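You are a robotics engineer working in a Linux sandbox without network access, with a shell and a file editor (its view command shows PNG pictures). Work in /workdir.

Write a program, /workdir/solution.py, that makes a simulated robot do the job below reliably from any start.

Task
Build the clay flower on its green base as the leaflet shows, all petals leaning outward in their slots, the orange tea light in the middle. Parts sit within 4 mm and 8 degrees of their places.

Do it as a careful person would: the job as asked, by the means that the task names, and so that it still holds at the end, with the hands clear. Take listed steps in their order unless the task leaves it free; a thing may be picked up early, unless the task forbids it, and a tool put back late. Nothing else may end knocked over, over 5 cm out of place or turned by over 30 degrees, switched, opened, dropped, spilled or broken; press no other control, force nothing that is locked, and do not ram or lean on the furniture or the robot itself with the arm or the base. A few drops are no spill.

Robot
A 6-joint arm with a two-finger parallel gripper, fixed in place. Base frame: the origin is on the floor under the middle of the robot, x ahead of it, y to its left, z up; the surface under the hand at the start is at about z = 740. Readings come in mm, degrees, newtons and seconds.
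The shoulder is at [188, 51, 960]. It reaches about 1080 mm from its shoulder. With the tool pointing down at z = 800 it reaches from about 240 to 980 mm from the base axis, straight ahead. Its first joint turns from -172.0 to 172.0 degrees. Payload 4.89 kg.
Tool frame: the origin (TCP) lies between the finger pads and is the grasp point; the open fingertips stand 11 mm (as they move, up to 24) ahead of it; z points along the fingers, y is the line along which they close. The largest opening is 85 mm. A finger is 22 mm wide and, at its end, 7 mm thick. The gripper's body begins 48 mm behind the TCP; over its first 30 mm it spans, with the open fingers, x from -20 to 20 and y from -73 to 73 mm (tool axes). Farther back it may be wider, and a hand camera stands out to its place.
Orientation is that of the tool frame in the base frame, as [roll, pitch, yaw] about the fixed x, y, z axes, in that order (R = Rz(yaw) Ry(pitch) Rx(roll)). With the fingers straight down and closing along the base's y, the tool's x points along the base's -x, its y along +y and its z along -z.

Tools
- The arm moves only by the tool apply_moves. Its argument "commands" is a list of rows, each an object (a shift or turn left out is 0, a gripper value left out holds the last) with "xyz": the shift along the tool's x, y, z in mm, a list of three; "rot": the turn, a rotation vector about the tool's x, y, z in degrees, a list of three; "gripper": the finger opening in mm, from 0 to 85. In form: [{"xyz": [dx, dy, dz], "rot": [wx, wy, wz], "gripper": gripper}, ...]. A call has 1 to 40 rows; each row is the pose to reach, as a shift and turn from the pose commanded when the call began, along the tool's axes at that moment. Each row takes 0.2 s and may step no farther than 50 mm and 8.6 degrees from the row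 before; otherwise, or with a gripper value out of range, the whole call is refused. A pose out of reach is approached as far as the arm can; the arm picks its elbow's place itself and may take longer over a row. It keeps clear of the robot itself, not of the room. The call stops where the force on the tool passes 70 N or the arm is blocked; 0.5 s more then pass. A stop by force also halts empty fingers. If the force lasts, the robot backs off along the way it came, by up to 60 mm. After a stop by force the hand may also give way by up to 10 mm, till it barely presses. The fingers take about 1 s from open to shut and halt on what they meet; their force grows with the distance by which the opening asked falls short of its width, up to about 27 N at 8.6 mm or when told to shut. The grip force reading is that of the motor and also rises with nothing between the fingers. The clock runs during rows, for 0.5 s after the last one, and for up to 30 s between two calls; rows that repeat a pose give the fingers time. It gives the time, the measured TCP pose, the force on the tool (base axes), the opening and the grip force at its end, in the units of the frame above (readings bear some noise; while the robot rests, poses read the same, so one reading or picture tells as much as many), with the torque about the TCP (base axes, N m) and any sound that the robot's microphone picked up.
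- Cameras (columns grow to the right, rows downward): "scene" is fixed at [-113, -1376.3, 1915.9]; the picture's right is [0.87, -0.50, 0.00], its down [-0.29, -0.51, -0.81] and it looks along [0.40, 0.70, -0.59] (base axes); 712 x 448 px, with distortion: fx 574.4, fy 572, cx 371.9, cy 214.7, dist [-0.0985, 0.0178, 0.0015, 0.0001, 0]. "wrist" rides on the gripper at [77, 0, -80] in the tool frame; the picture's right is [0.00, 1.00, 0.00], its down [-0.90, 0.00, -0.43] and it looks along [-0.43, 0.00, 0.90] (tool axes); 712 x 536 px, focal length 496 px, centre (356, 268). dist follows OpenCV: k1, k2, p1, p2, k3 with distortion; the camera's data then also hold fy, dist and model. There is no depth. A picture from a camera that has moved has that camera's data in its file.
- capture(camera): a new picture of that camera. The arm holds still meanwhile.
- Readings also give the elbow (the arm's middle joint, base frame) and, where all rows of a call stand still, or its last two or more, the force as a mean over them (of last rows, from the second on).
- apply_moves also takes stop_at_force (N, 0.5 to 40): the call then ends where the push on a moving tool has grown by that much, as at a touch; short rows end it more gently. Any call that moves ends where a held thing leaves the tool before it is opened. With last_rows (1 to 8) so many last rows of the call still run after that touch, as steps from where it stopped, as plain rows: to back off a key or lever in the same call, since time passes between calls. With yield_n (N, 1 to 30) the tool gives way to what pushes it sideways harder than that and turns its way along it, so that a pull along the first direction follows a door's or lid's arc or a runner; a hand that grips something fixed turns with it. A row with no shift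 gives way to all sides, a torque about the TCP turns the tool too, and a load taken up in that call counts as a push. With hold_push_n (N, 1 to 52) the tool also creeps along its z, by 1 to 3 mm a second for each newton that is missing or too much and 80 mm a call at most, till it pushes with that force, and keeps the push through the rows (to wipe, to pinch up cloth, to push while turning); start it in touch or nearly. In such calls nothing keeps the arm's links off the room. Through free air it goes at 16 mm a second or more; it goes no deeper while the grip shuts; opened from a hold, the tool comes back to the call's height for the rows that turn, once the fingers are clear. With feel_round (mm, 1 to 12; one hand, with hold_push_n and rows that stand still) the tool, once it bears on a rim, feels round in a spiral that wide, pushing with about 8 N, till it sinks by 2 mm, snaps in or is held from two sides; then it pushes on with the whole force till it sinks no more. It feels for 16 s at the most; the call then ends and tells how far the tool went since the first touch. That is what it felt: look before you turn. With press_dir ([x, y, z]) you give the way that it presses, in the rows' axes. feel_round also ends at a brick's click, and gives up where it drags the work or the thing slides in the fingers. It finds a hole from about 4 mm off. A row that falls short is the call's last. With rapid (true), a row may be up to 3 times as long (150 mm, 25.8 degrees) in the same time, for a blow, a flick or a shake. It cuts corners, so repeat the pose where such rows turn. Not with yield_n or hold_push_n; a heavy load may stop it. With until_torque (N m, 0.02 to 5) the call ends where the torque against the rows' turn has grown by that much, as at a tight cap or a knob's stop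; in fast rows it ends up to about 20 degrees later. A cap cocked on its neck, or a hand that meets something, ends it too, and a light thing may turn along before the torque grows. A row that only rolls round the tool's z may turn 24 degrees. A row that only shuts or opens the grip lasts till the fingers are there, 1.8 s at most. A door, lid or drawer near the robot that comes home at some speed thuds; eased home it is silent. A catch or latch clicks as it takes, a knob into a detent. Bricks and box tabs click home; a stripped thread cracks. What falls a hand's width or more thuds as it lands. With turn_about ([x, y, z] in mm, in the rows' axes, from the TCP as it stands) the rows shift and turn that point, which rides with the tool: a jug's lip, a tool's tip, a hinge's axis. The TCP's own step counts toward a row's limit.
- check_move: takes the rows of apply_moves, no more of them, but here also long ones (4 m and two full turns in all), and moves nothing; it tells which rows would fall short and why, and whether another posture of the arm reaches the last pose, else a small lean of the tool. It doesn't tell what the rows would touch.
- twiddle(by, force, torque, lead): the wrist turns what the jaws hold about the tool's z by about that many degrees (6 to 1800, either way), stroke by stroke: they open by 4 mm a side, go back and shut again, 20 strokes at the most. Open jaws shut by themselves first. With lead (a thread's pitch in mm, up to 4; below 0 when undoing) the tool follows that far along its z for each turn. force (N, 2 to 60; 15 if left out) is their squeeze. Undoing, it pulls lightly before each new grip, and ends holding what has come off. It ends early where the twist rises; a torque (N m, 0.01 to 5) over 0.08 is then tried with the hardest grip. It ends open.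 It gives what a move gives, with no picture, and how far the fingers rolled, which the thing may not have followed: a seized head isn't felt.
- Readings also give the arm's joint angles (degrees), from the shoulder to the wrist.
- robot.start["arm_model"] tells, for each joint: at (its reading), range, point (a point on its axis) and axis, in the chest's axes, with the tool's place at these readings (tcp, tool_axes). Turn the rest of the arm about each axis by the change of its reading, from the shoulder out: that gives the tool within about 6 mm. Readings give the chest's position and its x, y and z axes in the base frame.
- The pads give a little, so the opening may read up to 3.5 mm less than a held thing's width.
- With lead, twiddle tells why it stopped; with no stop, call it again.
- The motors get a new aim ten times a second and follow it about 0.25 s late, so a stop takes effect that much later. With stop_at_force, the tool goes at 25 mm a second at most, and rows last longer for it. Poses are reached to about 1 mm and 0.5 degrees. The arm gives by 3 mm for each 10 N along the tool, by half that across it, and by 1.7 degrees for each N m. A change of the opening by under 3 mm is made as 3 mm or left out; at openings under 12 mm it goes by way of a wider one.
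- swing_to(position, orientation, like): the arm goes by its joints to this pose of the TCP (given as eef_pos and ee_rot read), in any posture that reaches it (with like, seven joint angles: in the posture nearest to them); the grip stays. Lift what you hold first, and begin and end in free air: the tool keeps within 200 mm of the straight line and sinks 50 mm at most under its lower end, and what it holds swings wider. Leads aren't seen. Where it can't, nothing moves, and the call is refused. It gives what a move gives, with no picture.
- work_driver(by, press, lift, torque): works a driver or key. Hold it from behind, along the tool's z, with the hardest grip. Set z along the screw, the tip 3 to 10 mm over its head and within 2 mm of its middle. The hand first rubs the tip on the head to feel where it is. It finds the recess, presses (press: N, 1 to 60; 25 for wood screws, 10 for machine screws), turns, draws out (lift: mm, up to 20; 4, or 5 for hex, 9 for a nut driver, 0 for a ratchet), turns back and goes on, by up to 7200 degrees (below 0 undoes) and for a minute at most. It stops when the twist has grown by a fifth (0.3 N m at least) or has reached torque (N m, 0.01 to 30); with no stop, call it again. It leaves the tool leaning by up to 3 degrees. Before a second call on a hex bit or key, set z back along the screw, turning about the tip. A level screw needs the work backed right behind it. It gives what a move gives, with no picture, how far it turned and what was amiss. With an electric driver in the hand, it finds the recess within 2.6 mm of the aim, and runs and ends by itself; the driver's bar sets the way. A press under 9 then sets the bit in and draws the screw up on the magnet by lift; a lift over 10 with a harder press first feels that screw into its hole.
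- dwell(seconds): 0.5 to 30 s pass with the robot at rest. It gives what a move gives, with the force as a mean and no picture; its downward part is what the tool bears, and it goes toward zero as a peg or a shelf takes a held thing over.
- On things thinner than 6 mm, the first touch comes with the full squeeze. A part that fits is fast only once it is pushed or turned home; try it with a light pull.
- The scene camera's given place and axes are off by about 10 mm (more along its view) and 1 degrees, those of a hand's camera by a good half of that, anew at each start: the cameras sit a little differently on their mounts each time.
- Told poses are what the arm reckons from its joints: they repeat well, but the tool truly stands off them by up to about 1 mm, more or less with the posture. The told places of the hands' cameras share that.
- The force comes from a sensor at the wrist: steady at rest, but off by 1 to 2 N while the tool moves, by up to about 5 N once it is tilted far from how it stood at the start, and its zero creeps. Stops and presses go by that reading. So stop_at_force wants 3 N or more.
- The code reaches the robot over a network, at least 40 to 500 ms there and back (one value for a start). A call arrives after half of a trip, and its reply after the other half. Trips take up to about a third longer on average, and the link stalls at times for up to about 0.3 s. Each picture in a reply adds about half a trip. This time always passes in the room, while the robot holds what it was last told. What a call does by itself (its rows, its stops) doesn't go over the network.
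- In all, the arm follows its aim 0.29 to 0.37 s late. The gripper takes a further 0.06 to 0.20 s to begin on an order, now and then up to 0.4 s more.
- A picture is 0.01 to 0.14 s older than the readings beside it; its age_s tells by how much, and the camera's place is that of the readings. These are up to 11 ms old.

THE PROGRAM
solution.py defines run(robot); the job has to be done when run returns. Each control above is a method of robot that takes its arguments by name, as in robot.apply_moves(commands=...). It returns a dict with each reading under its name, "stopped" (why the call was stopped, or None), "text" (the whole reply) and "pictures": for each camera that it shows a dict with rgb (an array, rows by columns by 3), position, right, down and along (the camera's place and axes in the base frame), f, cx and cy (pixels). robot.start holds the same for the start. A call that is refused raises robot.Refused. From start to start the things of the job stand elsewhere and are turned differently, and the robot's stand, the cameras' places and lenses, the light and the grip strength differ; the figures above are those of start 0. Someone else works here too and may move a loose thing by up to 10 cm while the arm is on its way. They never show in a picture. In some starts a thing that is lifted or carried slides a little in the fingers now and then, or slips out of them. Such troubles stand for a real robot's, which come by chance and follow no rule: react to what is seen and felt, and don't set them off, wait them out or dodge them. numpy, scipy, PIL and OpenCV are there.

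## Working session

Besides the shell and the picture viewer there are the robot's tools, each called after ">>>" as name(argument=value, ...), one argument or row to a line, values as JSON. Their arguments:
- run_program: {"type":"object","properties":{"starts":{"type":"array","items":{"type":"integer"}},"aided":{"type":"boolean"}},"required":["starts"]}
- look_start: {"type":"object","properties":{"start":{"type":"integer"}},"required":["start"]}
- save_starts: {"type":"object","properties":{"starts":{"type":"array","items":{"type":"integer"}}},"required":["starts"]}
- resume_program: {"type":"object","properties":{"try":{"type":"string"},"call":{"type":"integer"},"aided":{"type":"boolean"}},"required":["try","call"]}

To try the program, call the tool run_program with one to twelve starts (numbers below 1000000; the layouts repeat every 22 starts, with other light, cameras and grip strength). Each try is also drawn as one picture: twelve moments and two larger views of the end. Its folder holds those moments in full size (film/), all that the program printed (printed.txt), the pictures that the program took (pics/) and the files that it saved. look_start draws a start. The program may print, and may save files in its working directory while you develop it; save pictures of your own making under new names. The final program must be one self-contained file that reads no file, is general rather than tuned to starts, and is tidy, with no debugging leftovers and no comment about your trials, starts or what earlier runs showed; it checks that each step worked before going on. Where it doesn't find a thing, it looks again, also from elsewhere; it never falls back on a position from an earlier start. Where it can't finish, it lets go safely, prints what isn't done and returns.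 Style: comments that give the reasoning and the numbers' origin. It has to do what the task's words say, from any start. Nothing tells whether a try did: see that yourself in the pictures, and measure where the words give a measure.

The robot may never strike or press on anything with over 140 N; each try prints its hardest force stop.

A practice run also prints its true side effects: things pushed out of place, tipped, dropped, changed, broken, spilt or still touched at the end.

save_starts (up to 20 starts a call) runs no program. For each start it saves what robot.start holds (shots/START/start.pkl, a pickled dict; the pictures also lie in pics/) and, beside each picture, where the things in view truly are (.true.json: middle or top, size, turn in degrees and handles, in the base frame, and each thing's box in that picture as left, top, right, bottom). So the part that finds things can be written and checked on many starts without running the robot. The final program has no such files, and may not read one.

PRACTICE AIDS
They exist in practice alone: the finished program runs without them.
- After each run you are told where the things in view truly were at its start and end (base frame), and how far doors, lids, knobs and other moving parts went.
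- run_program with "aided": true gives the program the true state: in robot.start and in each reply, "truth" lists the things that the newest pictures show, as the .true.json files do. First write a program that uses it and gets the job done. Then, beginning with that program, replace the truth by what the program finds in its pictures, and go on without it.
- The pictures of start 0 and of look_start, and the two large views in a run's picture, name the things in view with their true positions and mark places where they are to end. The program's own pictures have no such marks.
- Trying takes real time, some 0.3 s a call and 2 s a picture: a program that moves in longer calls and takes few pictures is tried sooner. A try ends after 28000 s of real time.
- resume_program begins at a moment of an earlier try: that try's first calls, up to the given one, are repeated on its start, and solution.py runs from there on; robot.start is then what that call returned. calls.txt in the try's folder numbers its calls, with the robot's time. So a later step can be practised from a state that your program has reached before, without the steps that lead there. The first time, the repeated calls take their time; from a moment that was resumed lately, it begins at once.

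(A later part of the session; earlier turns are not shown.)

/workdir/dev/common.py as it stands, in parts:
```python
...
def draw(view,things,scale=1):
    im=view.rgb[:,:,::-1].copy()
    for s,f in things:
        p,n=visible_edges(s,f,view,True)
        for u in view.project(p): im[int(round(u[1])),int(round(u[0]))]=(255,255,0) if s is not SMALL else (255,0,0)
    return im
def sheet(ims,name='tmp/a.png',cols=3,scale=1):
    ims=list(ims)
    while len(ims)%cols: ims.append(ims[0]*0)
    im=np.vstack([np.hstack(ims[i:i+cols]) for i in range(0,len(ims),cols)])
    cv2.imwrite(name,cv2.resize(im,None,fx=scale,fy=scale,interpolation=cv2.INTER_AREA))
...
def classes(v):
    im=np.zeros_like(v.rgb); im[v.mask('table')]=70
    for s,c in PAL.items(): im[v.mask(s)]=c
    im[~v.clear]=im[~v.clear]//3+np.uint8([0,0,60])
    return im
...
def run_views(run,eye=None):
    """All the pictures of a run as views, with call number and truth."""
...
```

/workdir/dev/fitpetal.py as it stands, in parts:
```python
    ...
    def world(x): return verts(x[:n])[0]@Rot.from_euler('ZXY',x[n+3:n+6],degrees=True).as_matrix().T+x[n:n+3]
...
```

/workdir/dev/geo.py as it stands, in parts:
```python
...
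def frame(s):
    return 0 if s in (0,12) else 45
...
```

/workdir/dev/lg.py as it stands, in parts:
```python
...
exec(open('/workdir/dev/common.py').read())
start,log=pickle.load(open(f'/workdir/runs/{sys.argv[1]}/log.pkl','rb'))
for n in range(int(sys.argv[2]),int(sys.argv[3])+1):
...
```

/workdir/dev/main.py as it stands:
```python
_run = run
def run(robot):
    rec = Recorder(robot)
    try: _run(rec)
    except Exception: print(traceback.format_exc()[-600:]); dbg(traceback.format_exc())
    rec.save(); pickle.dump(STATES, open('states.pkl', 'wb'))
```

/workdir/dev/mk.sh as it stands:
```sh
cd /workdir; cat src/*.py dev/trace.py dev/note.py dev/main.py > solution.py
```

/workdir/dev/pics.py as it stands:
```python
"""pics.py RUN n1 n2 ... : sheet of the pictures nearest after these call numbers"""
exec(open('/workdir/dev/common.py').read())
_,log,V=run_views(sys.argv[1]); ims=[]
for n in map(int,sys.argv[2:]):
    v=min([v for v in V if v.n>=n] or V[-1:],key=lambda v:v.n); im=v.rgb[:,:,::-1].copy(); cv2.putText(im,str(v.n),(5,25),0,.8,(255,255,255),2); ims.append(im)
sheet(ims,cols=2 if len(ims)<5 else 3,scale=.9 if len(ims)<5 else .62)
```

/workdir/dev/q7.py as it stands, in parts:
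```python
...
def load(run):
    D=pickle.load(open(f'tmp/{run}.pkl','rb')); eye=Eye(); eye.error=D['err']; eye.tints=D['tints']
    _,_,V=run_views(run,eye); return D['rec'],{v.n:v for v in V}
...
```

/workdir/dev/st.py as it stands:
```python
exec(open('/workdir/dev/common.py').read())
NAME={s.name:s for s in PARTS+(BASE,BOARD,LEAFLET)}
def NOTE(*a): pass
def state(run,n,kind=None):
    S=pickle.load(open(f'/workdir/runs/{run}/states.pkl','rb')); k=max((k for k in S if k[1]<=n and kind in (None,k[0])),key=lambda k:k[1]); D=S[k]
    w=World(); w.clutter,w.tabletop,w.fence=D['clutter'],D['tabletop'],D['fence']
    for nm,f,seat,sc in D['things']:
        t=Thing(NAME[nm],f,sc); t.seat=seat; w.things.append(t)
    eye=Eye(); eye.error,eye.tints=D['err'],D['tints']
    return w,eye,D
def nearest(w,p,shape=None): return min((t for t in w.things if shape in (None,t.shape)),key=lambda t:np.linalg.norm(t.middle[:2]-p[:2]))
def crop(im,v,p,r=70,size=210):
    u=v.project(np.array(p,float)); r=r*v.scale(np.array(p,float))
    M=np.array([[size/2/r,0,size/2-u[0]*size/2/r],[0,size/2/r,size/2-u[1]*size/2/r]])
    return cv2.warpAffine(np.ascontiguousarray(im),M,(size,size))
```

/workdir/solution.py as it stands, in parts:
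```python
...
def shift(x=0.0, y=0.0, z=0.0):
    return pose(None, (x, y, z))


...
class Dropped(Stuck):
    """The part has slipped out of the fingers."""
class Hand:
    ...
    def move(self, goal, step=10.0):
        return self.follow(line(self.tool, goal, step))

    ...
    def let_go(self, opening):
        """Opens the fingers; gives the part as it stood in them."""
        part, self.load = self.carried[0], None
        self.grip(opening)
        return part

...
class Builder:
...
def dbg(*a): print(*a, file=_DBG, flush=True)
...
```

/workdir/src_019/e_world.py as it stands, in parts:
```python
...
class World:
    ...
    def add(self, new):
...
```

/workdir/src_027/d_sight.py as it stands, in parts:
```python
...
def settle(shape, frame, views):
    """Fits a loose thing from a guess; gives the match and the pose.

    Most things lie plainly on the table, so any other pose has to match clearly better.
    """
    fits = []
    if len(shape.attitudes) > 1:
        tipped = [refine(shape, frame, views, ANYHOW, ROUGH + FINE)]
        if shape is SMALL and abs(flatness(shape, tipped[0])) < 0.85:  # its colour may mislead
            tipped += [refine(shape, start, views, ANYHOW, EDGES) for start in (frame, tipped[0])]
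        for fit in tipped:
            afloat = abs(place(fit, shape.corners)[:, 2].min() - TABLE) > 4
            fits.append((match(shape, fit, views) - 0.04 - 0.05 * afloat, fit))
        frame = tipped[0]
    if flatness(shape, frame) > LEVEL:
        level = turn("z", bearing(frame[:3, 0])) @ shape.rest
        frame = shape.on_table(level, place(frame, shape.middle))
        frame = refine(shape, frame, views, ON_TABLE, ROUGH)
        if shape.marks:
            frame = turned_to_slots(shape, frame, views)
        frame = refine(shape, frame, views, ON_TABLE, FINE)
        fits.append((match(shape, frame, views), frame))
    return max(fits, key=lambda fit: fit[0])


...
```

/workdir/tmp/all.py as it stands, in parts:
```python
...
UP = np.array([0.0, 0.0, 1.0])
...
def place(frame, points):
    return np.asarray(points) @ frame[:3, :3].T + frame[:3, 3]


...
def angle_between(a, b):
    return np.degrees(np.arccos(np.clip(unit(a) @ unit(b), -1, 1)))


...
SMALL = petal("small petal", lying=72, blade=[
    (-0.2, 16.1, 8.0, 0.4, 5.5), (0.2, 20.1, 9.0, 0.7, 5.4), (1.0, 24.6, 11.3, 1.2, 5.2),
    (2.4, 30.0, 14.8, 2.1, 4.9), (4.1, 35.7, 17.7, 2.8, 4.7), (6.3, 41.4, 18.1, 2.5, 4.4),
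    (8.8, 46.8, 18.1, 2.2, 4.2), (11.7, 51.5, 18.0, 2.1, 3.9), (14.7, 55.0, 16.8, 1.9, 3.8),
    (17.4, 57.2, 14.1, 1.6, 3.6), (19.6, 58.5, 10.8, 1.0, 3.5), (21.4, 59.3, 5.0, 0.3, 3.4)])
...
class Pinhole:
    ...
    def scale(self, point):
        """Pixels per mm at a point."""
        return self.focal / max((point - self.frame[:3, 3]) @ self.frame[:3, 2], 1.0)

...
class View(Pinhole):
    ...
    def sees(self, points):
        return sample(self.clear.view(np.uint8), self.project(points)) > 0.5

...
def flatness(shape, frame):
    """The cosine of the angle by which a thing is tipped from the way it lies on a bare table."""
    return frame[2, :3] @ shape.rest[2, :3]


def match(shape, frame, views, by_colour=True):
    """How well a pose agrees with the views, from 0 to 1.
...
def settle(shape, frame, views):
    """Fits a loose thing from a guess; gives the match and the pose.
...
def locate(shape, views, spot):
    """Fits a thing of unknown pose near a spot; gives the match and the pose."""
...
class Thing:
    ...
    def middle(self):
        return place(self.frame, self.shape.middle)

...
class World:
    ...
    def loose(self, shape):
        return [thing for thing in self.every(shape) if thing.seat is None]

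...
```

View /workdir/tmp/a.png

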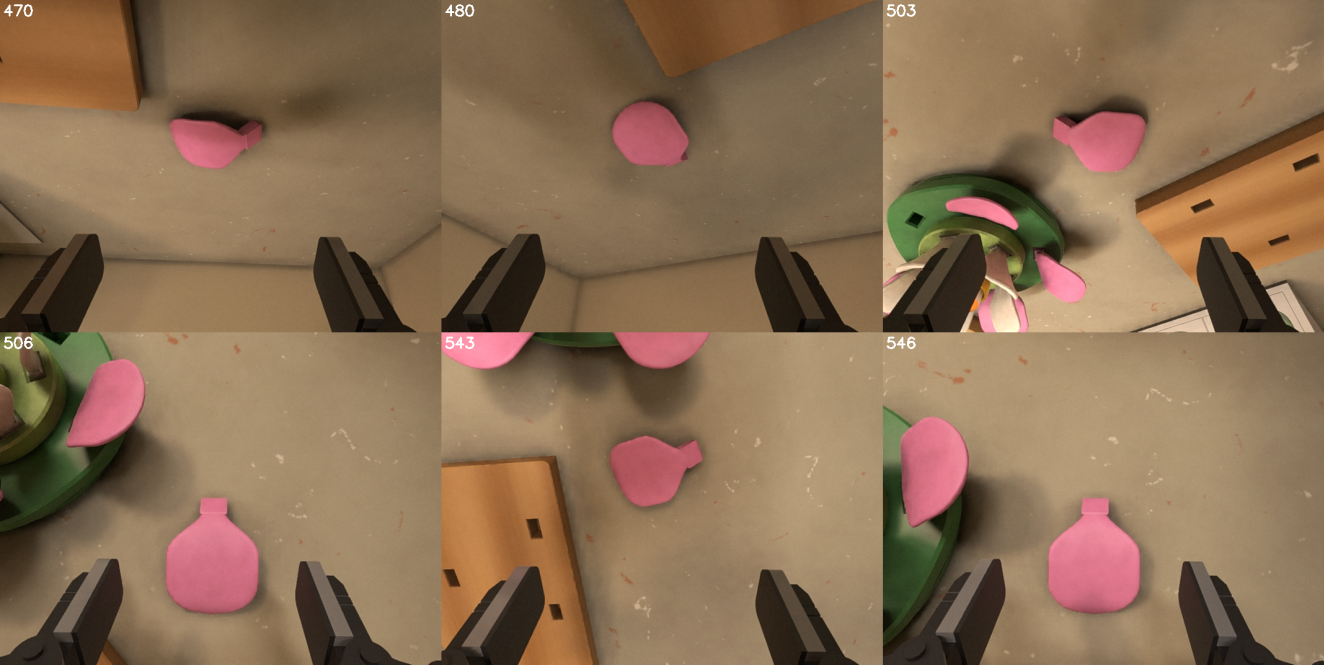

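```bash
cd /workdir; cat > dev/inject.py <<'E'


# ======== development only: lets go of parts over the flower
_ins = Builder.insert; _done = set(); _rng = []
def _insert(self, goal, target, offsets):
    if not _rng: _rng.append(np.random.default_rng(int(abs(self.hand.eye.error[0, 3]) * 1e4)))
    rng, stage, hand = _rng[0], len(self.world.flower), self.hand
    if stage not in _done and rng.random() < 0.3:
        _done.add(stage)
        off = np.r_[rng.normal(0, 14, 2), rng.uniform(0, 40)]
        hand.move(shift(*off) @ hand.tool); name = hand.load.shape.name
        hand.let_go(hand.opening + 12); dbg('   ALERT injected', name, off)
        raise Dropped('injected')
    _done.add(stage)
    return _ins(self, goal, target, offsets)
Builder.insert = _insert
E
sh dev/mk.sh; cat dev/inject.py >> solution.py; python3 -c "import solution"
```

```text
(no output)
```

>>> run_program(
  starts=[0,1,2,3],
  aided=true,
)

```text
start 0: the program ran to its end; ended at 2260 s after 1073 calls; force stops 0; side effects: none; picture: runs/031_start0/film.png
truly, at the start (base frame, mm): clay flower base middle [678.0, -95.0, 756.0], turned 122.0 degrees; clay petal ring middle [322.0, 12.0, 755.0], turned 112.0 degrees; clay candle seat middle [506.0, -411.0, 751.0], turned 147.0 degrees; orange tea light middle [486.0, -71.0, 747.0], turned -178.0 degrees; large clay petal middle [521.0, 373.0, 743.0], turned -50.0 degrees; large clay petal middle [627.0, 70.0, 754.0], turned -15.0 degrees; large clay petal middle [804.0, 331.0, 743.0], turned 99.0 degrees; large clay petal middle [477.0, 87.0, 743.0], turned 141.0 degrees; large clay petal middle [768.0, 67.0, 743.0], turned -175.0 degrees; small clay petal middle [860.0, -334.0, 744.0], turned -116.0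 degrees; small clay petal middle [778.0, -299.0, 744.0], turned -151.0 degrees; small clay petal middle [560.0, -259.0, 744.0], turned -68.0 degrees; small clay petal middle [658.0, -600.0, 744.0], turned -163.0 degrees; small clay petal middle [402.0, -276.0, 744.0], turned 64.0 degrees
truly, at the end (base frame, mm): clay flower base middle [678.0, -95.0, 756.0], turned 122.0 degrees; clay petal ring middle [679.0, -94.0, 776.0], turned 122.0 degrees; large clay petal middle [804.0, 331.0, 743.0], turned 99.0 degrees; large clay petal middle [477.0, 87.0, 743.0], turned 141.0 degrees; large clay petal middle [768.0, 67.0, 743.0], turned -175.0 degrees; small clay petal middle [860.0, -334.0, 744.0], turned -116.0 degrees; small clay petal middle [778.0, -299.0, 744.0], turned -151.0 degrees; small clay petal middle [560.0, -259.0, 744.0], turned -68.0 degrees; small clay petal middle [658.0, -600.0, 744.0], turned -163.0 degrees; small clay petal middle [402.0, -276.0, 744.0], turned 64.0 degrees; pinch pot middle [935.0, -480.0, 763.0], turned -90.0 degrees; coil pot middle [965.0, -600.0, 782.0], turned -90.0 degrees; bud vase middle [945.0, -710.0, 800.0], turned -90.0 degrees; small petal drying board middle [663.0, -348.0, 750.0], turned -90.0 degrees; letter block middle [625.0, -820.0, 756.0], turned 86.0 degrees
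Not done: a tea light can't be found.
Not built in: 1 x tea light
Not built in: 5 x small petal
Not built in: 5 x large petal

start 1: the program ran to its end; ended at 1312 s after 633 calls; force stops 0; side effects: none; picture: runs/031_start1/film.png
truly, at the start (base frame, mm): clay flower base middle [422.0, 567.0, 756.0], turned 129.0 degrees; clay petal ring middle [62.0, 632.0, 755.0], turned 178.0 degrees; clay candle seat middle [504.0, 403.0, 751.0], turned -72.0 degrees; orange tea light middle [526.0, 258.0, 747.0], turned -55.0 degrees; large clay petal middle [208.0, 559.0, 743.0], turned 8.0 degrees; large clay petal middle [254.0, 984.0, 743.0], turned -59.0 degrees; large clay petal middle [341.0, 366.0, 743.0], turned 144.0 degrees; large clay petal middle [405.0, 876.0, 743.0], turned -140.0 degrees; large clay petal middle [109.0, 800.0, 743.0], turned -162.0 degrees; small clay petal middle [854.0, 493.0, 744.0], turned -1.0 degrees; small clay petal middle [663.0, 189.0, 744.0], turned -48.0 degrees; small clay petal middle [764.0, 442.0, 753.0], turned 170.0 degrees; small clay petal middle [519.0, 706.0, 744.0], turned -43.0 degrees; small clay petal middle [605.0, 569.0, 744.0], turned 136.0 degrees; large petal drying board middle [297.0, 782.0, 750.0], turned -45.0 degrees
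truly, at the end (base frame, mm): clay flower base middle [422.0, 567.0, 756.0], turned 129.0 degrees; clay petal ring middle [423.0, 568.0, 776.0], turned 128.0 degrees; clay candle seat middle [423.0, 567.0, 793.0], turned -58.0 degrees; orange tea light middle [423.0, 568.0, 805.0], turned -46.0 degrees; large clay petal middle [443.0, 646.0, 772.0], turned -15.0 degrees; large clay petal middle [452.0, 493.0, 772.0], turned -159.0 degrees; large clay petal middle [355.0, 612.0, 772.0], turned 57.0 degrees; large clay petal middle [360.0, 517.0, 772.0], turned 129.0 degrees; large clay petal middle [503.0, 573.0, 772.0], turned -87.0 degrees; small clay petal middle [410.0, 524.0, 791.0], turned 164.0 degrees; small clay petal middle [378.0, 566.0, 791.0], turned 92.0 degrees; small clay petal middle [407.0, 610.0, 791.0], turned 20.0 degrees; small clay petal middle [458.0, 596.0, 791.0], turned -52.0 degrees; small clay petal middle [460.0, 543.0, 791.0], turned -124.0 degrees; large petal drying board middle [297.0, 782.0, 750.0], turned -45.0 degrees; flower leaflet middle [675.0, 746.0, 873.0], turned -50.0 degrees

start 2: the program ran to its end; ended at 1509 s after 771 calls; force stops 0; side effects: none; picture: runs/031_start2/film.png
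truly, at the start (base frame, mm): clay flower base middle [495.0, 551.0, 756.0], turned 133.0 degrees; clay petal ring middle [453.0, 382.0, 755.0], turned 43.0 degrees; clay candle seat middle [956.0, 393.0, 751.0], turned 102.0 degrees; orange tea light middle [532.0, 311.0, 747.0], turned -120.0 degrees; large clay petal middle [383.0, 886.0, 754.0], turned 118.0 degrees; large clay petal middle [226.0, 435.0, 743.0], turned 180.0 degrees; large clay petal middle [215.0, 647.0, 743.0], turned -17.0 degrees; large clay petal middle [435.0, 832.0, 753.0], turned 92.0 degrees; large clay petal middle [321.0, 623.0, 743.0], turned 85.0 degrees; small clay petal middle [771.0, 215.0, 744.0], turned -55.0 degrees; small clay petal middle [516.0, 219.0, 744.0], turned 44.0 degrees; small clay petal middle [677.0, 567.0, 744.0], turned 43.0 degrees; small clay petal middle [552.0, 710.0, 744.0], turned 49.0 degrees; small clay petal middle [878.0, 546.0, 744.0], turned -89.0 degrees
truly, at the end (base frame, mm): clay flower base middle [495.0, 551.0, 756.0], turned 133.0 degrees; clay petal ring middle [496.0, 552.0, 776.0], turned 61.0 degrees; clay candle seat middle [496.0, 552.0, 793.0], turned 123.0 degrees; orange tea light middle [497.0, 552.0, 805.0], turned -100.0 degrees; large clay petal middle [531.0, 480.0, 772.0], turned -155.0 degrees; large clay petal middle [438.0, 497.0, 772.0], turned 133.0 degrees; large clay petal middle [511.0, 631.0, 772.0], turned -11.0 degrees; large clay petal middle [426.0, 591.0, 772.0], turned 61.0 degrees; large clay petal middle [576.0, 562.0, 772.0], turned -83.0 degrees; small clay petal middle [451.0, 547.0, 791.0], turned 97.0 degrees; small clay petal middle [487.0, 508.0, 791.0], turned 169.0 degrees; small clay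 petal middle [477.0, 593.0, 791.0], turned 25.0 degrees; small clay petal middle [529.0, 583.0, 791.0], turned -47.0 degrees; small clay petal middle [535.0, 531.0, 791.0], turned -119.0 degrees; small petal drying board middle [750.0, 401.0, 750.0], turned -45.0 degrees; flower leaflet middle [688.0, 815.0, 873.0], turned -44.0 degrees

start 3: the program ran to its end; ended at 3411 s after 1377 calls; force stops 0; side effects: none; picture: runs/031_start3/film.png
truly, at the start (base frame, mm): clay flower base middle [482.0, 581.0, 756.0], turned -130.0 degrees; clay petal ring middle [204.0, 579.0, 755.0], turned -177.0 degrees; clay candle seat middle [749.0, 484.0, 751.0], turned -40.0 degrees; orange tea light middle [465.0, 328.0, 747.0], turned 54.0 degrees; large clay petal middle [390.0, 444.0, 743.0], turned 135.0 degrees; large clay petal middle [99.0, 859.0, 743.0], turned 82.0 degrees; large clay petal middle [358.0, 695.0, 753.0], turned -84.0 degrees; large clay petal middle [265.0, 872.0, 755.0], turned -124.0 degrees; large clay petal middle [111.0, 698.0, 743.0], turned 88.0 degrees; small clay petal middle [470.0, 372.0, 744.0], turned 109.0 degrees; small clay petal middle [871.0, 425.0, 744.0], turned -118.0 degrees; small clay petal middle [640.0, 220.0, 744.0], turned -79.0 degrees; small clay petal middle [327.0, 472.0, 744.0], turned -102.0 degrees; small clay petal middle [554.0, 274.0, 744.0], turned 137.0 degrees; large petal drying board middle [351.0, 791.0, 750.0], turned -38.0 degrees; small petal drying board middle [679.0, 400.0, 750.0], turned -45.0 degrees
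truly, at the end (base frame, mm): clay flower base middle [482.0, 581.0, 756.0], turned -130.0 degrees; clay petal ring middle [481.0, 582.0, 776.0], turned 158.0 degrees; clay candle seat middle [481.0, 582.0, 793.0], turned -30.0 degrees; orange tea light middle [482.0, 582.0, 805.0], turned 41.0 degrees; large clay petal middle [549.0, 625.0, 772.0], turned -58.0 degrees; large clay petal middle [451.0, 508.0, 772.0], turned 158.0 degrees; large clay petal middle [462.0, 660.0, 772.0], turned 14.0 degrees; large clay petal middle [401.0, 588.0, 772.0], turned 86.0 degrees; large clay petal middle [542.0, 530.0, 772.0], turned -130.0 degrees; small clay petal middle [492.0, 538.0, 791.0], turned -166.0 degrees; small clay petal middle [526.0, 579.0, 791.0], turned -94.0 degrees; small clay petal middle [498.0, 624.0, 791.0], turned -22.0 degrees; small clay petal middle [443.0, 559.0, 791.0], turned 122.0 degrees; small clay petal middle [446.0, 611.0, 791.0], turned 50.0 degrees; small petal drying board middle [679.0, 400.0, 750.0], turned -45.0 degrees; flower leaflet middle [709.0, 729.0, 873.0], turned -43.0 degrees
```

```bash
cd /workdir; for s in 0 1 2 3; do echo == $s; grep -v "base \|parts\|before\|there\|ring \[\|held fit\|inspect\|insert (0, 0)" runs/031_start$s/dbg.txt | awk '/injected/{p=1} p{print} /build_in [0-9]/{p=0}' | cut -c1-125 | head -48; done
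```

```text
== 0
   ALERT injected candle seat [ -0.64 -16.24  15.13]
   dropped [ 678.1 -110.2  878.9]
#135 t248 search ('candle seat', array([ 678.1, -110.2,  740. ]))
#141 t258 choose ('candle seat', [667.0, -127.0, 786.0], 'tilt', '37', 'score 0.83')
#147 t272 take True toll 0.0 cost 0.43 lean 18 cam -0.2 width 47.0/46.8 open 67
#156 t291 build_in 2
   ALERT injected tea light [24.13  6.17  2.61]
   dropped [703.1 -88.4 881.2]
#251 t471 search ('tea light', array([703.1, -88.4, 740. ]))
#311 t593 search ('tea light', array([703.1, -88.4, 740. ]))
#388 t773 search ('tea light', array([703.1, -88.4, 740. ]))
#447 t896 search ('tea light', array([703.1, -88.4, 740. ]))
#514 t1051 search ('tea light', array([703.1, -88.4, 740. ]))
   ALERT stuck a tea light can't be found
#600 t1234 search ('tea light', array([703.1, -88.4, 740. ]))
#667 t1378 search ('tea light', array([703.1, -88.4, 740. ]))
#727 t1511 search ('tea light', array([703.1, -88.4, 740. ]))
#785 t1625 search ('tea light', array([703.1, -88.4, 740. ]))
   ALERT stuck a tea light can't be found
#850 t1767 search ('tea light', array([703.1, -88.4, 740. ]))
#920 t1923 search ('tea light', array([703.1, -88.4, 740. ]))
#988 t2077 search ('tea light', array([703.1, -88.4, 740. ]))
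#1052 t2210 search ('tea light', array([703.1, -88.4, 740. ]))
   ALERT stuck a tea light can't be found
== 1
   ALERT injected small petal [-8.59 17.87  8.41]
   dropped [401.9 617.6 889.1]
#240 t489 search ('small petal', array([401.9, 617.6, 740. ]))
#246 t502 choose ('small petal', [387.0, 652.0, 764.0], 'tilt', '74', 'score 0.70')
#252 t516 take True toll 0.0 cost 0.90 lean 50 cam 0.8 width 36.1/36.1 open 56
   insert (0, 2) [ 0.66  2.13 -0.02] [0.57 0.1  0.5 ]
#264 t545 build_in 6
   ALERT injected small petal [11.58  5.59 15.08]
   dropped [457.9 557.1 885.3]
#301 t612 search ('small petal', array([457.9, 557.1, 740. ]))
#307 t622 choose ('small petal', [487.0, 505.0, 755.0], 'tilt', '95', 'score 0.88')
#313 t640 take True toll 0.0 cost 1.61 lean 55 cam 0.8 width 36.1/36.1 open 56
#322 t661 build_in 7
   ALERT injected small petal [25.79 -9.05  5.62]
   dropped [439.5 525.7 882.2]
#381 t783 search ('small petal', array([439.5, 525.7, 740. ]))
#388 t794 choose ('small petal', [437.0, 481.0, 756.0], 'tilt', '96', 'score 0.79')
#394 t809 take True toll 0.0 cost 1.31 lean 60 cam 0.9 width 36.1/36.1 open 56
#403 t830 build_in 8
   ALERT injected large petal [-5.28 -3.45 13.03]
   dropped [354.9 604.6 870.9]
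#514 t1053 search ('large petal', array([354.9, 604.6, 740. ]))
#521 t1063 choose ('large petal', [317.0, 619.0, 743.0], 'tilt', '52', 'score 0.84')
#527 t1079 take True toll 0.0 cost 3.11 lean 60 cam 0.9 width 51.7/51.5 open 62
#536 t1103 build_in 11
== 2
   ALERT injected small petal [-2.17  3.72 25.34]
   dropped [514.2 574.6 894.1]
#173 t318 search ('small petal', array([514.2, 574.6, 740. ]))
#179 t328 choose ('small petal', [551.0, 710.0, 744.0], 'tilt', '72', 'score 0.75')
#186 t342 take True toll 0.0 cost 0.93 lean 50 cam 0.8 width 36.1/35.5 open 56
#195 t363 build_in 4
   ALERT injected small petal [ 7.45  5.58 12.56]
   dropped [473.4 553.1 884.5]
#249 t466 search ('small petal', array([473.4, 553.1, 740. ]))
#256 t479 choose ('small petal', [398.0, 515.0, 744.0], 'tilt', '72', 'score 0.83')
#263 t496 take True toll 0.0 cost 1.07 lean 55 cam 0.8 width 36.1/35.5 open 56
#272 t516 build_in 5
   ALERT injected small petal [-24.2    0.7    9.53]
   dropped [456.8 584.7 887.1]
#308 t580 search ('small petal', array([456.8, 584.7, 740. ]))
#328 t622 choose ('small petal', [677.0, 566.0, 744.0], 'tilt', '72', 'score 0.77')
#335 t634 take True toll 0.0 cost 0.65 lean 35 cam 0.6 width 36.1/36.0 open 56
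#344 t654 build_in 6
   ALERT injected large petal [19.63  3.22 34.09]
   dropped [547.7 490.  894.2]
#588 t1163 search ('large petal', array([547.7, 490. , 740. ]))
#602 t1187 choose ('large petal', [569.0, 460.0, 754.0], 'tilt', '139', 'score 0.71')
#608 t1202 take True toll 0.5 cost 2.35 lean 45 cam 0.7 width 16.0/16.0 open 36
#614 t1218 set_down ([550.0, 400.0, 773.0], {'tolerance': 12})
#627 t1237 choose ('large petal', [533.0, 390.0, 743.0], 'tilt', '52', 'score 0.75')
#630 t1242 take False toll 0.0 cost 1.13 lean 40 cam 0.6 width 51.7/72.3 open 72
#643 t1260 choose ('large petal', [226.0, 435.0, 743.0], 'tilt', '52', 'score 0.82')
#650 t1277 take True toll 0.0 cost 0.25 lean 0 cam 0.0 width 51.7/51.5 open 72
#656 t1289 set_down ([325.0, 475.0, 744.0], {'tolerance': 12})
#664 t1300 choose ('large petal', [325.0, 475.0, 743.0], 'tilt', '51', 'score 0.83')
#670 t1315 take True toll 0.0 cost 0.88 lean 40 cam -0.6 width 51.7/52.0 open 72
#679 t1333 build_in 12
== 3
   ALERT injected small petal [-5.75 12.47 21.64]
   dropped [485.2 620.7 894.4]
#173 t388 search ('small petal', array([485.2, 620.7, 740. ]))
#192 t435 choose ('small petal', [640.0, 220.0, 743.0], 'tilt', '72', 'score 0.87')
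#198 t452 take True toll 0.0 cost 1.10 lean 55 cam 0.8 width 36.1/35.6 open 56
#207 t475 build_in 4
```

```bash
cd /workdir; grep -v "base \|parts\|before\|there\|ring \[\|held fit\|inspect\|insert (0, 0)" runs/031_start3/dbg.txt | cut -c1-125 | sed -n 10,100p; cat > dev/tr.py <<'E'
"""tr.py RUN word : truth of matching things over time"""
import pickle,sys,numpy as np
start,log=pickle.load(open(f'/workdir/runs/{sys.argv[1]}/log.pkl','rb')); seen=[]
for n,(_,_,r) in enumerate(log,1):
    for t in r.get('truth') or []:
        if sys.argv[2] in t['name'] and not any(np.linalg.norm(np.subtract(c,t['centre']))<4 for c in seen):
            seen.append(t['centre']); print(n,t['name'],t['centre'],t.get('tilt'))
E
python3 dev/tr.py 031_start0 "tea light"; python3 dev/pics.py 031_start0 166 170 175 178
```

```text
#123 t275 choose ('tea light', [465.0, 328.0, 748.0], 'tilt', '0', 'score 0.89')
#128 t291 take True toll 0.0 cost 0.32 lean 0 cam 0.0 width 38.0/38.4 open 58
#137 t312 build_in 3
#149 t335 choose ('small petal', [327.0, 472.0, 744.0], 'tilt', '72', 'score 0.88')
#155 t352 take True toll 0.0 cost 0.70 lean 40 cam 0.6 width 36.1/36.0 open 56
   ALERT injected small petal [-5.75 12.47 21.64]
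   dropped [485.2 620.7 894.4]
#173 t388 search ('small petal', array([485.2, 620.7, 740. ]))
#192 t435 choose ('small petal', [640.0, 220.0, 743.0], 'tilt', '72', 'score 0.87')
#198 t452 take True toll 0.0 cost 1.10 lean 55 cam 0.8 width 36.1/35.6 open 56
#207 t475 build_in 4
#219 t497 choose ('small petal', [470.0, 372.0, 744.0], 'tilt', '72', 'score 0.86')
#225 t516 take True toll 0.0 cost 1.02 lean 45 cam 0.7 width 36.1/36.0 open 56
#235 t546 build_in 5
#247 t569 choose ('small petal', [554.0, 273.0, 744.0], 'tilt', '72', 'score 0.88')
#254 t590 take True toll 0.0 cost 1.15 lean 50 cam 0.8 width 36.1/35.6 open 56
#263 t620 build_in 6
#274 t642 choose ('small petal', [870.0, 425.0, 744.0], 'tilt', '72', 'score 0.87')
#281 t663 take True toll 0.0 cost 0.65 lean 30 cam 0.5 width 36.1/35.6 open 56
#287 t679 set_down ([476.0, 425.0, 744.0], {'tolerance': 12})
#294 t692 choose ('small petal', [476.0, 425.0, 744.0], 'tilt', '72', 'score 0.88')
#300 t712 take True toll 0.0 cost 1.32 lean 60 cam 0.9 width 36.1/35.6 open 56
#309 t737 build_in 7
#362 t855 search ('small petal', array([475.73, 424.72, 743.92]))
#432 t1030 search ('small petal', array([475.73, 424.72, 743.92]))
#519 t1261 search ('small petal', array([475.73, 424.72, 743.92]))
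#604 t1463 search ('small petal', array([475.73, 424.72, 743.92]))
   ALERT stuck a small petal can't be found
#678 t1642 search ('small petal', array([475.73, 424.72, 743.92]))
#754 t1830 search ('small petal', array([475.73, 424.72, 743.92]))
#838 t2029 search ('small petal', array([475.73, 424.72, 743.92]))
#929 t2252 search ('small petal', array([475.73, 424.72, 743.92]))
   ALERT stuck a small petal can't be found
#1006 t2438 search ('small petal', array([475.73, 424.72, 743.92]))
#1087 t2642 search ('small petal', array([475.73, 424.72, 743.92]))
#1162 t2833 search ('small petal', array([475.73, 424.72, 743.92]))
#1210 t2968 choose ('small petal', [509.0, 659.0, 756.0], 'tilt', '97', 'score 0.63')
#1216 t2991 take True toll 0.0 cost 0.26 lean 10 cam 0.2 width 36.1/35.6 open 56
#1222 t3008 set_down ([325.0, 600.0, 749.0], {'tolerance': 12})
#1229 t3020 choose ('small petal', [323.0, 600.0, 744.0], 'tilt', '72', 'score 0.81')
#1235 t3038 take True toll 0.0 cost 1.06 lean 55 cam 0.8 width 36.1/35.6 open 56
#1244 t3062 build_in 8
#1254 t3086 choose ('large petal', [390.0, 444.0, 743.0], 'tilt', '52', 'score 0.80')
#1260 t3106 take True toll 0.0 cost 0.94 lean 40 cam 0.6 width 51.7/52.1 open 72
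#1269 t3131 build_in 9
#1281 t3154 choose ('large petal', [358.0, 695.0, 753.0], 'tilt', '35', 'score 0.86')
#1287 t3171 take True toll 0.0 cost 1.06 lean 25 cam 0.4 width 51.7/51.5 open 72
#1296 t3195 build_in 10
#1307 t3218 choose ('large petal', [111.0, 698.0, 743.0], 'tilt', '53', 'score 0.84')
#1312 t3234 take True toll 0.0 cost 0.81 lean 45 cam 0.7 width 51.7/51.5 open 72
#1321 t3261 build_in 11
#1330 t3282 choose ('large petal', [264.0, 871.0, 755.0], 'tilt', '37', 'score 0.82')
#1335 t3296 take True toll 0.0 cost 1.72 lean 30 cam 0.5 width 51.7/51.5 open 72
#1344 t3323 build_in 12
#1355 t3350 choose ('large petal', [100.0, 859.0, 743.0], 'tilt', '51', 'score 0.82')
#1361 t3366 take True toll 0.0 cost 0.69 lean 40 cam 0.6 width 51.7/52.1 open 72
#1370 t3396 build_in 13
1 orange tea light [486.0, -71.0, 747.0] 0
176 orange tea light [486.0, -71.0, 797.0] 0
177 orange tea light [486.0, -71.0, 856.0] 0
178 orange tea light [679.0, -94.0, 857.0] 0
181 orange tea light [703.0, -89.0, 858.0] 0
182 orange tea light [777.0, -66.0, 747.0] 180
```

View /workdir/tmp/a.png

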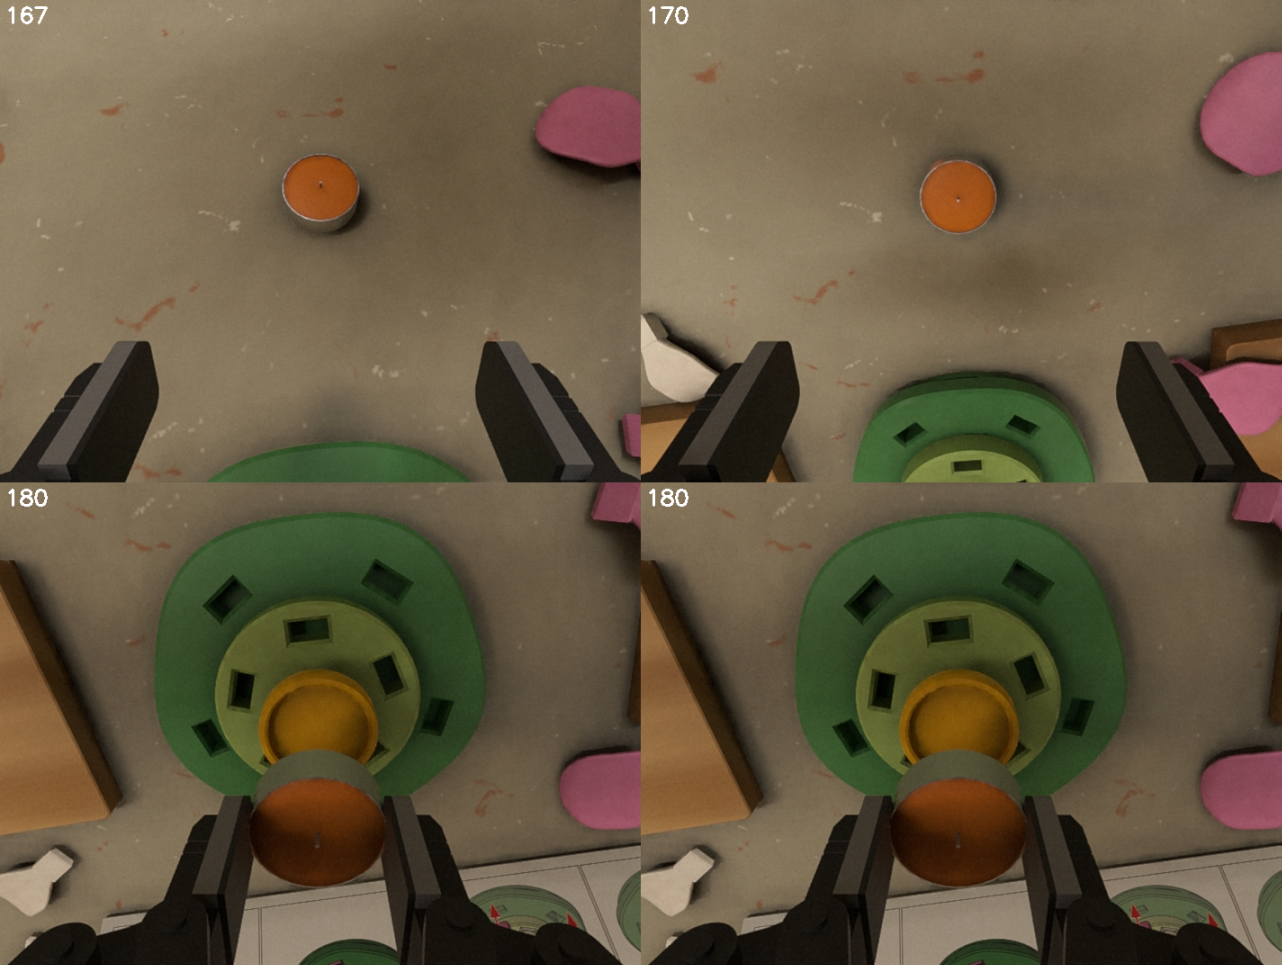

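```bash
cd /workdir; cat > dev/t5.py <<'E'
exec(open('/workdir/dev/st.py').read())
ims=[]
for run,p,a,b in (('031_start0',(777,-66,747),182,330),('031_start3',(509,659,756),165,400)):
    w,eye,D=state(run,a)
    _,log,V=run_views(run,eye)
    V=[v for v in V if a<=v.n<=b and v.sees(np.array([p],float))[0]]
    V=V[:3]+sorted(V[3:],key=lambda v:-v.scale(np.array(p,float)))[:3]
    print([v.n for v in V])
    ims+=[crop(v.rgb[:,:,::-1],v,p,60,250) for v in V]+[crop(classes(v),v,p,60,250) for v in V]
sheet(ims,cols=6)
E
python3 dev/t5.py
```

```text
[186, 190, 194, 200, 263, 269]
[165, 167, 170, 258, 304, 186]
```

View /workdir/tmp/a.png

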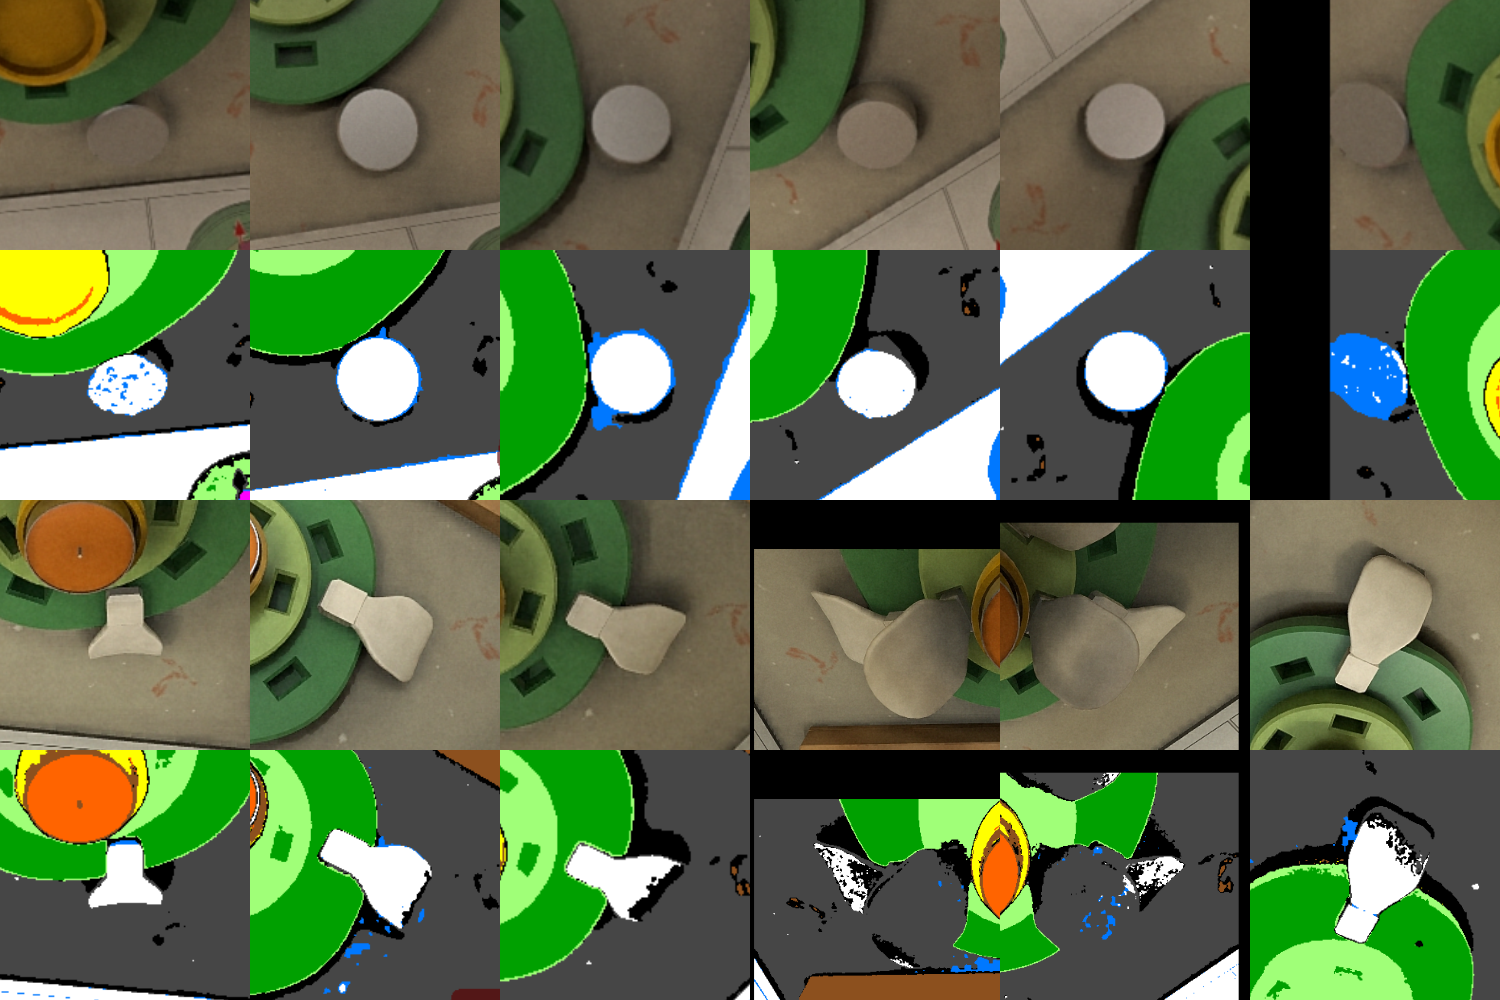

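```bash
cd /workdir; cat > dev/t6.py <<'E'
exec(open('/workdir/dev/st.py').read())
for n,k in (173,'choose'),(192,'handle'),(215,'choose'),(362,None):
    w,eye,D=state('031_start3',n,k)
    print(n,[(t.middle.round().tolist(),round(float(t.score),2),round(angle_between(t.frame[:3,2],UP))) for t in w.loose(SMALL)])
_,log,V=run_views('031_start3',eye)
print([v.n for v in V if 160<v.n<195])
p=np.array([509,659,756.])
for ns in ((165,167),(170,173),(177,180),(177,180,183,186),(183,186)):
    vs=[v for v in V if v.n in ns]
    s,f=locate(SMALL,vs,p); print(ns,len(vs),s,place(f,SMALL.middle),angle_between(f[:3,2],UP),match(SMALL,f,vs,False))
E
python3 dev/t6.py
```

```text
173 [([554.0, 274.0, 744.0], 0.88, 72), ([470.0, 372.0, 744.0], 0.87, 72), ([640.0, 219.0, 744.0], 0.86, 74), ([870.0, 425.0, 744.0], 0.81, 72), ([-194.0, 458.0, 758.0], 0.44, 108), ([-193.0, 448.0, 778.0], 0.45, 106), ([-164.0, 488.0, 753.0], 0.45, 87), ([509.0, 658.0, 756.0], 0.74, 97)]
192 [([553.0, 274.0, 743.0], 0.86, 73), ([470.0, 372.0, 744.0], 0.87, 72), ([640.0, 220.0, 743.0], 0.87, 72), ([870.0, 425.0, 744.0], 0.81, 72), ([-194.0, 458.0, 758.0], 0.44, 108), ([-193.0, 448.0, 778.0], 0.45, 106), ([-164.0, 488.0, 753.0], 0.45, 87), ([509.0, 658.0, 757.0], 0.52, 102)]
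215 [([553.0, 274.0, 743.0], 0.86, 73), ([470.0, 372.0, 744.0], 0.87, 72), ([870.0, 425.0, 744.0], 0.81, 72), ([-194.0, 458.0, 758.0], 0.44, 108), ([-193.0, 448.0, 778.0], 0.45, 106), ([-164.0, 488.0, 753.0], 0.45, 87), ([509.0, 658.0, 757.0], 0.52, 102)]
362 [([-194.0, 458.0, 758.0], 0.44, 108), ([-193.0, 448.0, 778.0], 0.45, 106), ([-164.0, 488.0, 753.0], 0.45, 87), ([509.0, 658.0, 757.0], 0.52, 102)]
[165, 167, 170, 173, 176, 179, 183, 186, 189, 192]
(165, 167) 2 0.817341470402308 [509.22 659.53 754.15] 97.26566351294099 0.9409088443020465
(170, 173) 2 0.7365388327529829 [509.39 658.53 755.93] 97.10712348982945 0.9193488369344777Traceback (most recent call last):
  File "/workdir/dev/t6.py", line 10, in <module>
    s,f=locate(SMALL,vs,p); print(ns,len(vs),s,place(f,SMALL.middle),angle_between(f[:3,2],UP),match(SMALL,f,vs,False))
        ~~~~~~^^^^^^^^^^^^
  File "/workdir/tmp/all.py", line 737, in locate
    scored = guesses(shape, views, spot, 0)
  File "/workdir/tmp/all.py", line 678, in guesses
    view.project(grid)) for view in views).ravel() / len(views)
                                           ^^^^^
AttributeError: 'int' object has no attribute 'ravel'
```

```bash
cd /workdir; cat > dev/t6.py <<'E'
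exec(open('/workdir/dev/st.py').read())
w,eye,D=state('031_start3',173,'choose')
_,log,V=run_views('031_start3',eye)
p=np.array([509,659,756.]); part=nearest(w,p,SMALL)
for ns in ((176,179),(183,186),(176,179,183,186)):
    vs=[v for v in V if v.n in ns]
    for s,f in (locate(SMALL,vs,p),settle(SMALL,part.frame,vs),(match(SMALL,part.frame,vs),part.frame)):
        print(ns,len(vs),'%.2f'%s,place(f,SMALL.middle),'%.0f'%angle_between(f[:3,2],UP),'%.2f'%match(SMALL,f,vs,False),[round(match(SMALL,f,[v],False),2) for v in vs],flatness(SMALL,f))
vs=[v for v in V if v.n in (176,179,183,186)]
sheet([crop(draw(v,[(SMALL,part.frame)]),v,p,60,350) for v in vs]+[crop(classes(v),v,p,60,350) for v in vs],cols=4)
E
python3 dev/t6.py
```

```text
(176, 179) 2 0.70 [509.13 658.52 755.9 ] 96 0.93 [np.float64(0.93), np.float64(0.93)] 0.9116564051818866
(176, 179) 2 0.70 [509.13 658.53 755.92] 96 0.93 [np.float64(0.93), np.float64(0.93)] 0.9116060509121671
(176, 179) 2 0.75 [509.31 658.47 755.92] 97 0.94 [np.float64(0.94), np.float64(0.94)] 0.907572700020324
(183, 186) 2 0.56 [508.29 658.29 755.25] 102 0.66 [np.float64(0.71), np.float64(0.6)] 0.8622063339813317
(183, 186) 2 0.60 [509.08 658.07 755.65] 101 0.71 [np.float64(0.61), np.float64(0.82)] 0.8702739449351511
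(183, 186) 2 0.76 [509.31 658.47 755.92] 97 0.86 [np.float64(0.85), np.float64(0.87)] 0.907572700020324
(176, 179, 183, 186) 4 0.52 [509.49 657.58 755.19] 102 0.65 [np.float64(0.61), np.float64(0.65), np.float64(0.59), np.float64(0.75)] 0.8662775474009141
(176, 179, 183, 186) 4 0.52 [508.76 657.85 757.02] 102 0.64 [np.float64(0.71), np.float64(0.53), np.float64(0.67), np.float64(0.65)] 0.8628346883176552
(176, 179, 183, 186) 4 0.76 [509.31 658.47 755.92] 97 0.90 [np.float64(0.94), np.float64(0.94), np.float64(0.85), np.float64(0.87)] 0.907572700020324
```

View /workdir/tmp/a.png

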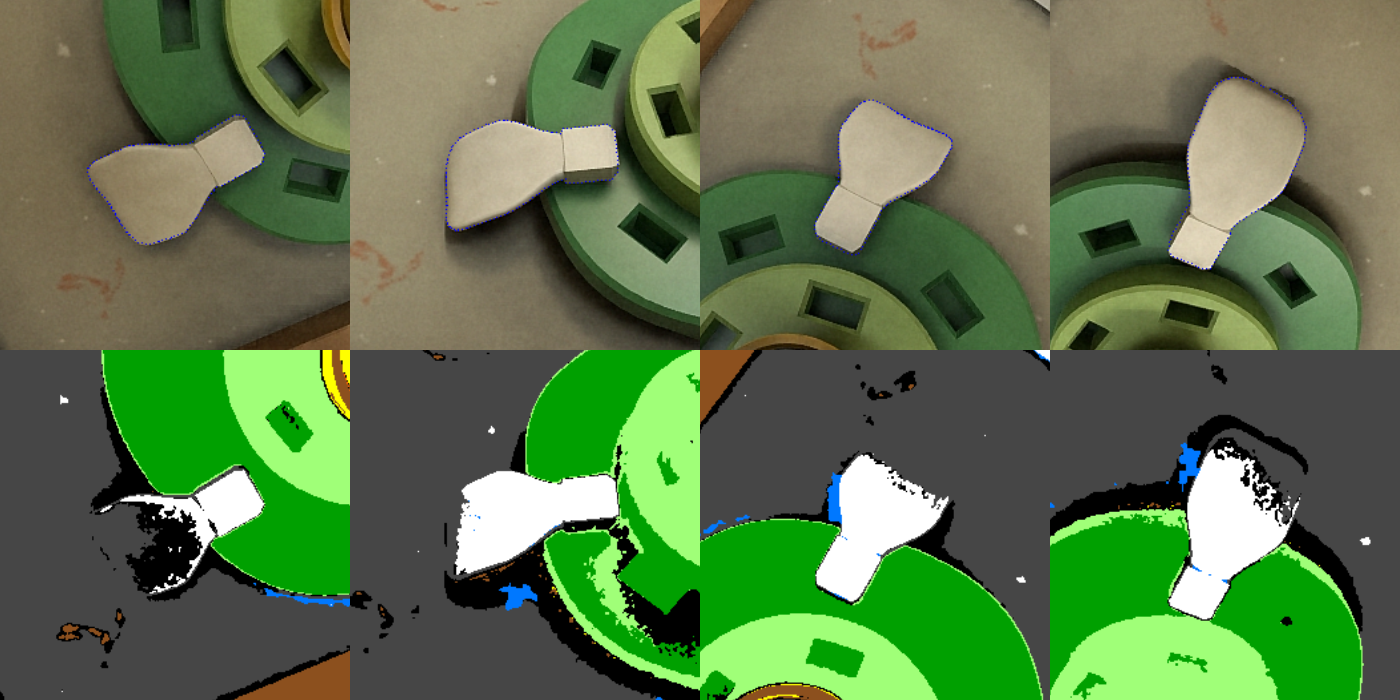

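```bash
cd /workdir; sed -i 's/abs(flatness(shape, tipped\[0\])) < 0.85:  # its colour may mislead/flatness(shape, tipped[0]) < LEVEL:  # its colour may mislead/' src/d_sight.py; grep -n "colour may mislead" src/d_sight.py; python3 dev/t6.py | cut -c1-80; cat > dev/slips.py <<'E'
import glob,re,pickle,sys,numpy as np
for run in sorted(r for a in sys.argv[1:] for r in glob.glob(f'/workdir/runs/{a}*')):
    try: L=open(run+'/dbg.txt').read().split('\n')
    except: continue
    ch=None;tk=''
    for l in L:
        if ' choose ' in l: ch=[float(x) for x in re.findall(r'-?\d+\.\d*',l.split('[')[1])[:3]]; name=l.split("'")[1]; tk='lift'
        if ' take True' in l: tk=l.split('True')[1][:28]
        if l.startswith('   dropped'):
            p=[float(x) for x in re.findall(r'-?\d+\.\d*',l)]
            print(run[-12:],name,tk,'dist %.0f'%np.hypot(p[0]-ch[0],p[1]-ch[1]),'z %.0f'%(p[2]-740))
E
python3 dev/slips.py 01[89] 02[0-7] 030
```

```text
374:        if shape is SMALL and flatness(shape, tipped[0]) < LEVEL:  # its colour may mislead
(176, 179) 2 0.70 [509.13 658.52 755.9 ] 96 0.93 [np.float64(0.93), np.float64(0
(176, 179) 2 0.70 [509.13 658.53 755.92] 96 0.93 [np.float64(0.93), np.float64(0
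(176, 179) 2 0.75 [509.31 658.47 755.92] 97 0.94 [np.float64(0.94), np.float64(0
(183, 186) 2 0.73 [509.09 658.38 755.8 ] 96 0.87 [np.float64(0.85), np.float64(0
(183, 186) 2 0.72 [509.08 658.37 755.8 ] 96 0.87 [np.float64(0.85), np.float64(0
(183, 186) 2 0.76 [509.31 658.47 755.92] 97 0.86 [np.float64(0.85), np.float64(0
(176, 179, 183, 186) 4 0.72 [509.12 658.4  755.87] 96 0.90 [np.float64(0.94), np
(176, 179, 183, 186) 4 0.72 [509.11 658.41 755.87] 96 0.90 [np.float64(0.94), np
(176, 179, 183, 186) 4 0.76 [509.31 658.47 755.92] 97 0.90 [np.float64(0.94), np
/019_start16 large petal  toll 0.0 cost 0.67 lean 40  dist 24 z 180
s/022_start7 small petal lift dist 2 z 55
s/022_start7 large petal lift dist 14 z 92
s/022_start7 large petal lift dist 3 z 53
/023_start17 small petal lift dist 27 z 76
/023_start20 small petal lift dist 1 z 45
/023_start20 small petal lift dist 3 z 49
/025_start12 ring lift dist 1 z 91
/025_start14 small petal lift dist 26 z 66
/025_start14 small petal lift dist 24 z 75
/026_start14 small petal lift dist 25 z 76
/026_start14 large petal lift dist 23 z 75
/026_start19 ring lift dist 0 z 90
/026_start19 large petal  toll 1.2 cost 7.59 lean 40  dist 116 z 141
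/027_start51 small petal lift dist 24 z 72
/027_start51 large petal lift dist 11 z 86
/027_start53 ring lift dist 1 z 88
/027_start53 large petal  toll 1.2 cost 3.57 lean 61  dist 237 z 85
/030_start70 ring lift dist 1 z 89
/030_start72 small petal lift dist 23 z 69
/030_start72 large petal  toll 0.0 cost 0.62 lean 40  dist 23 z 200
/030_start72 large petal lift dist 24 z 75
/030_start73 small petal  toll 1.2 cost 6.68 lean 25  dist 55 z 30
```

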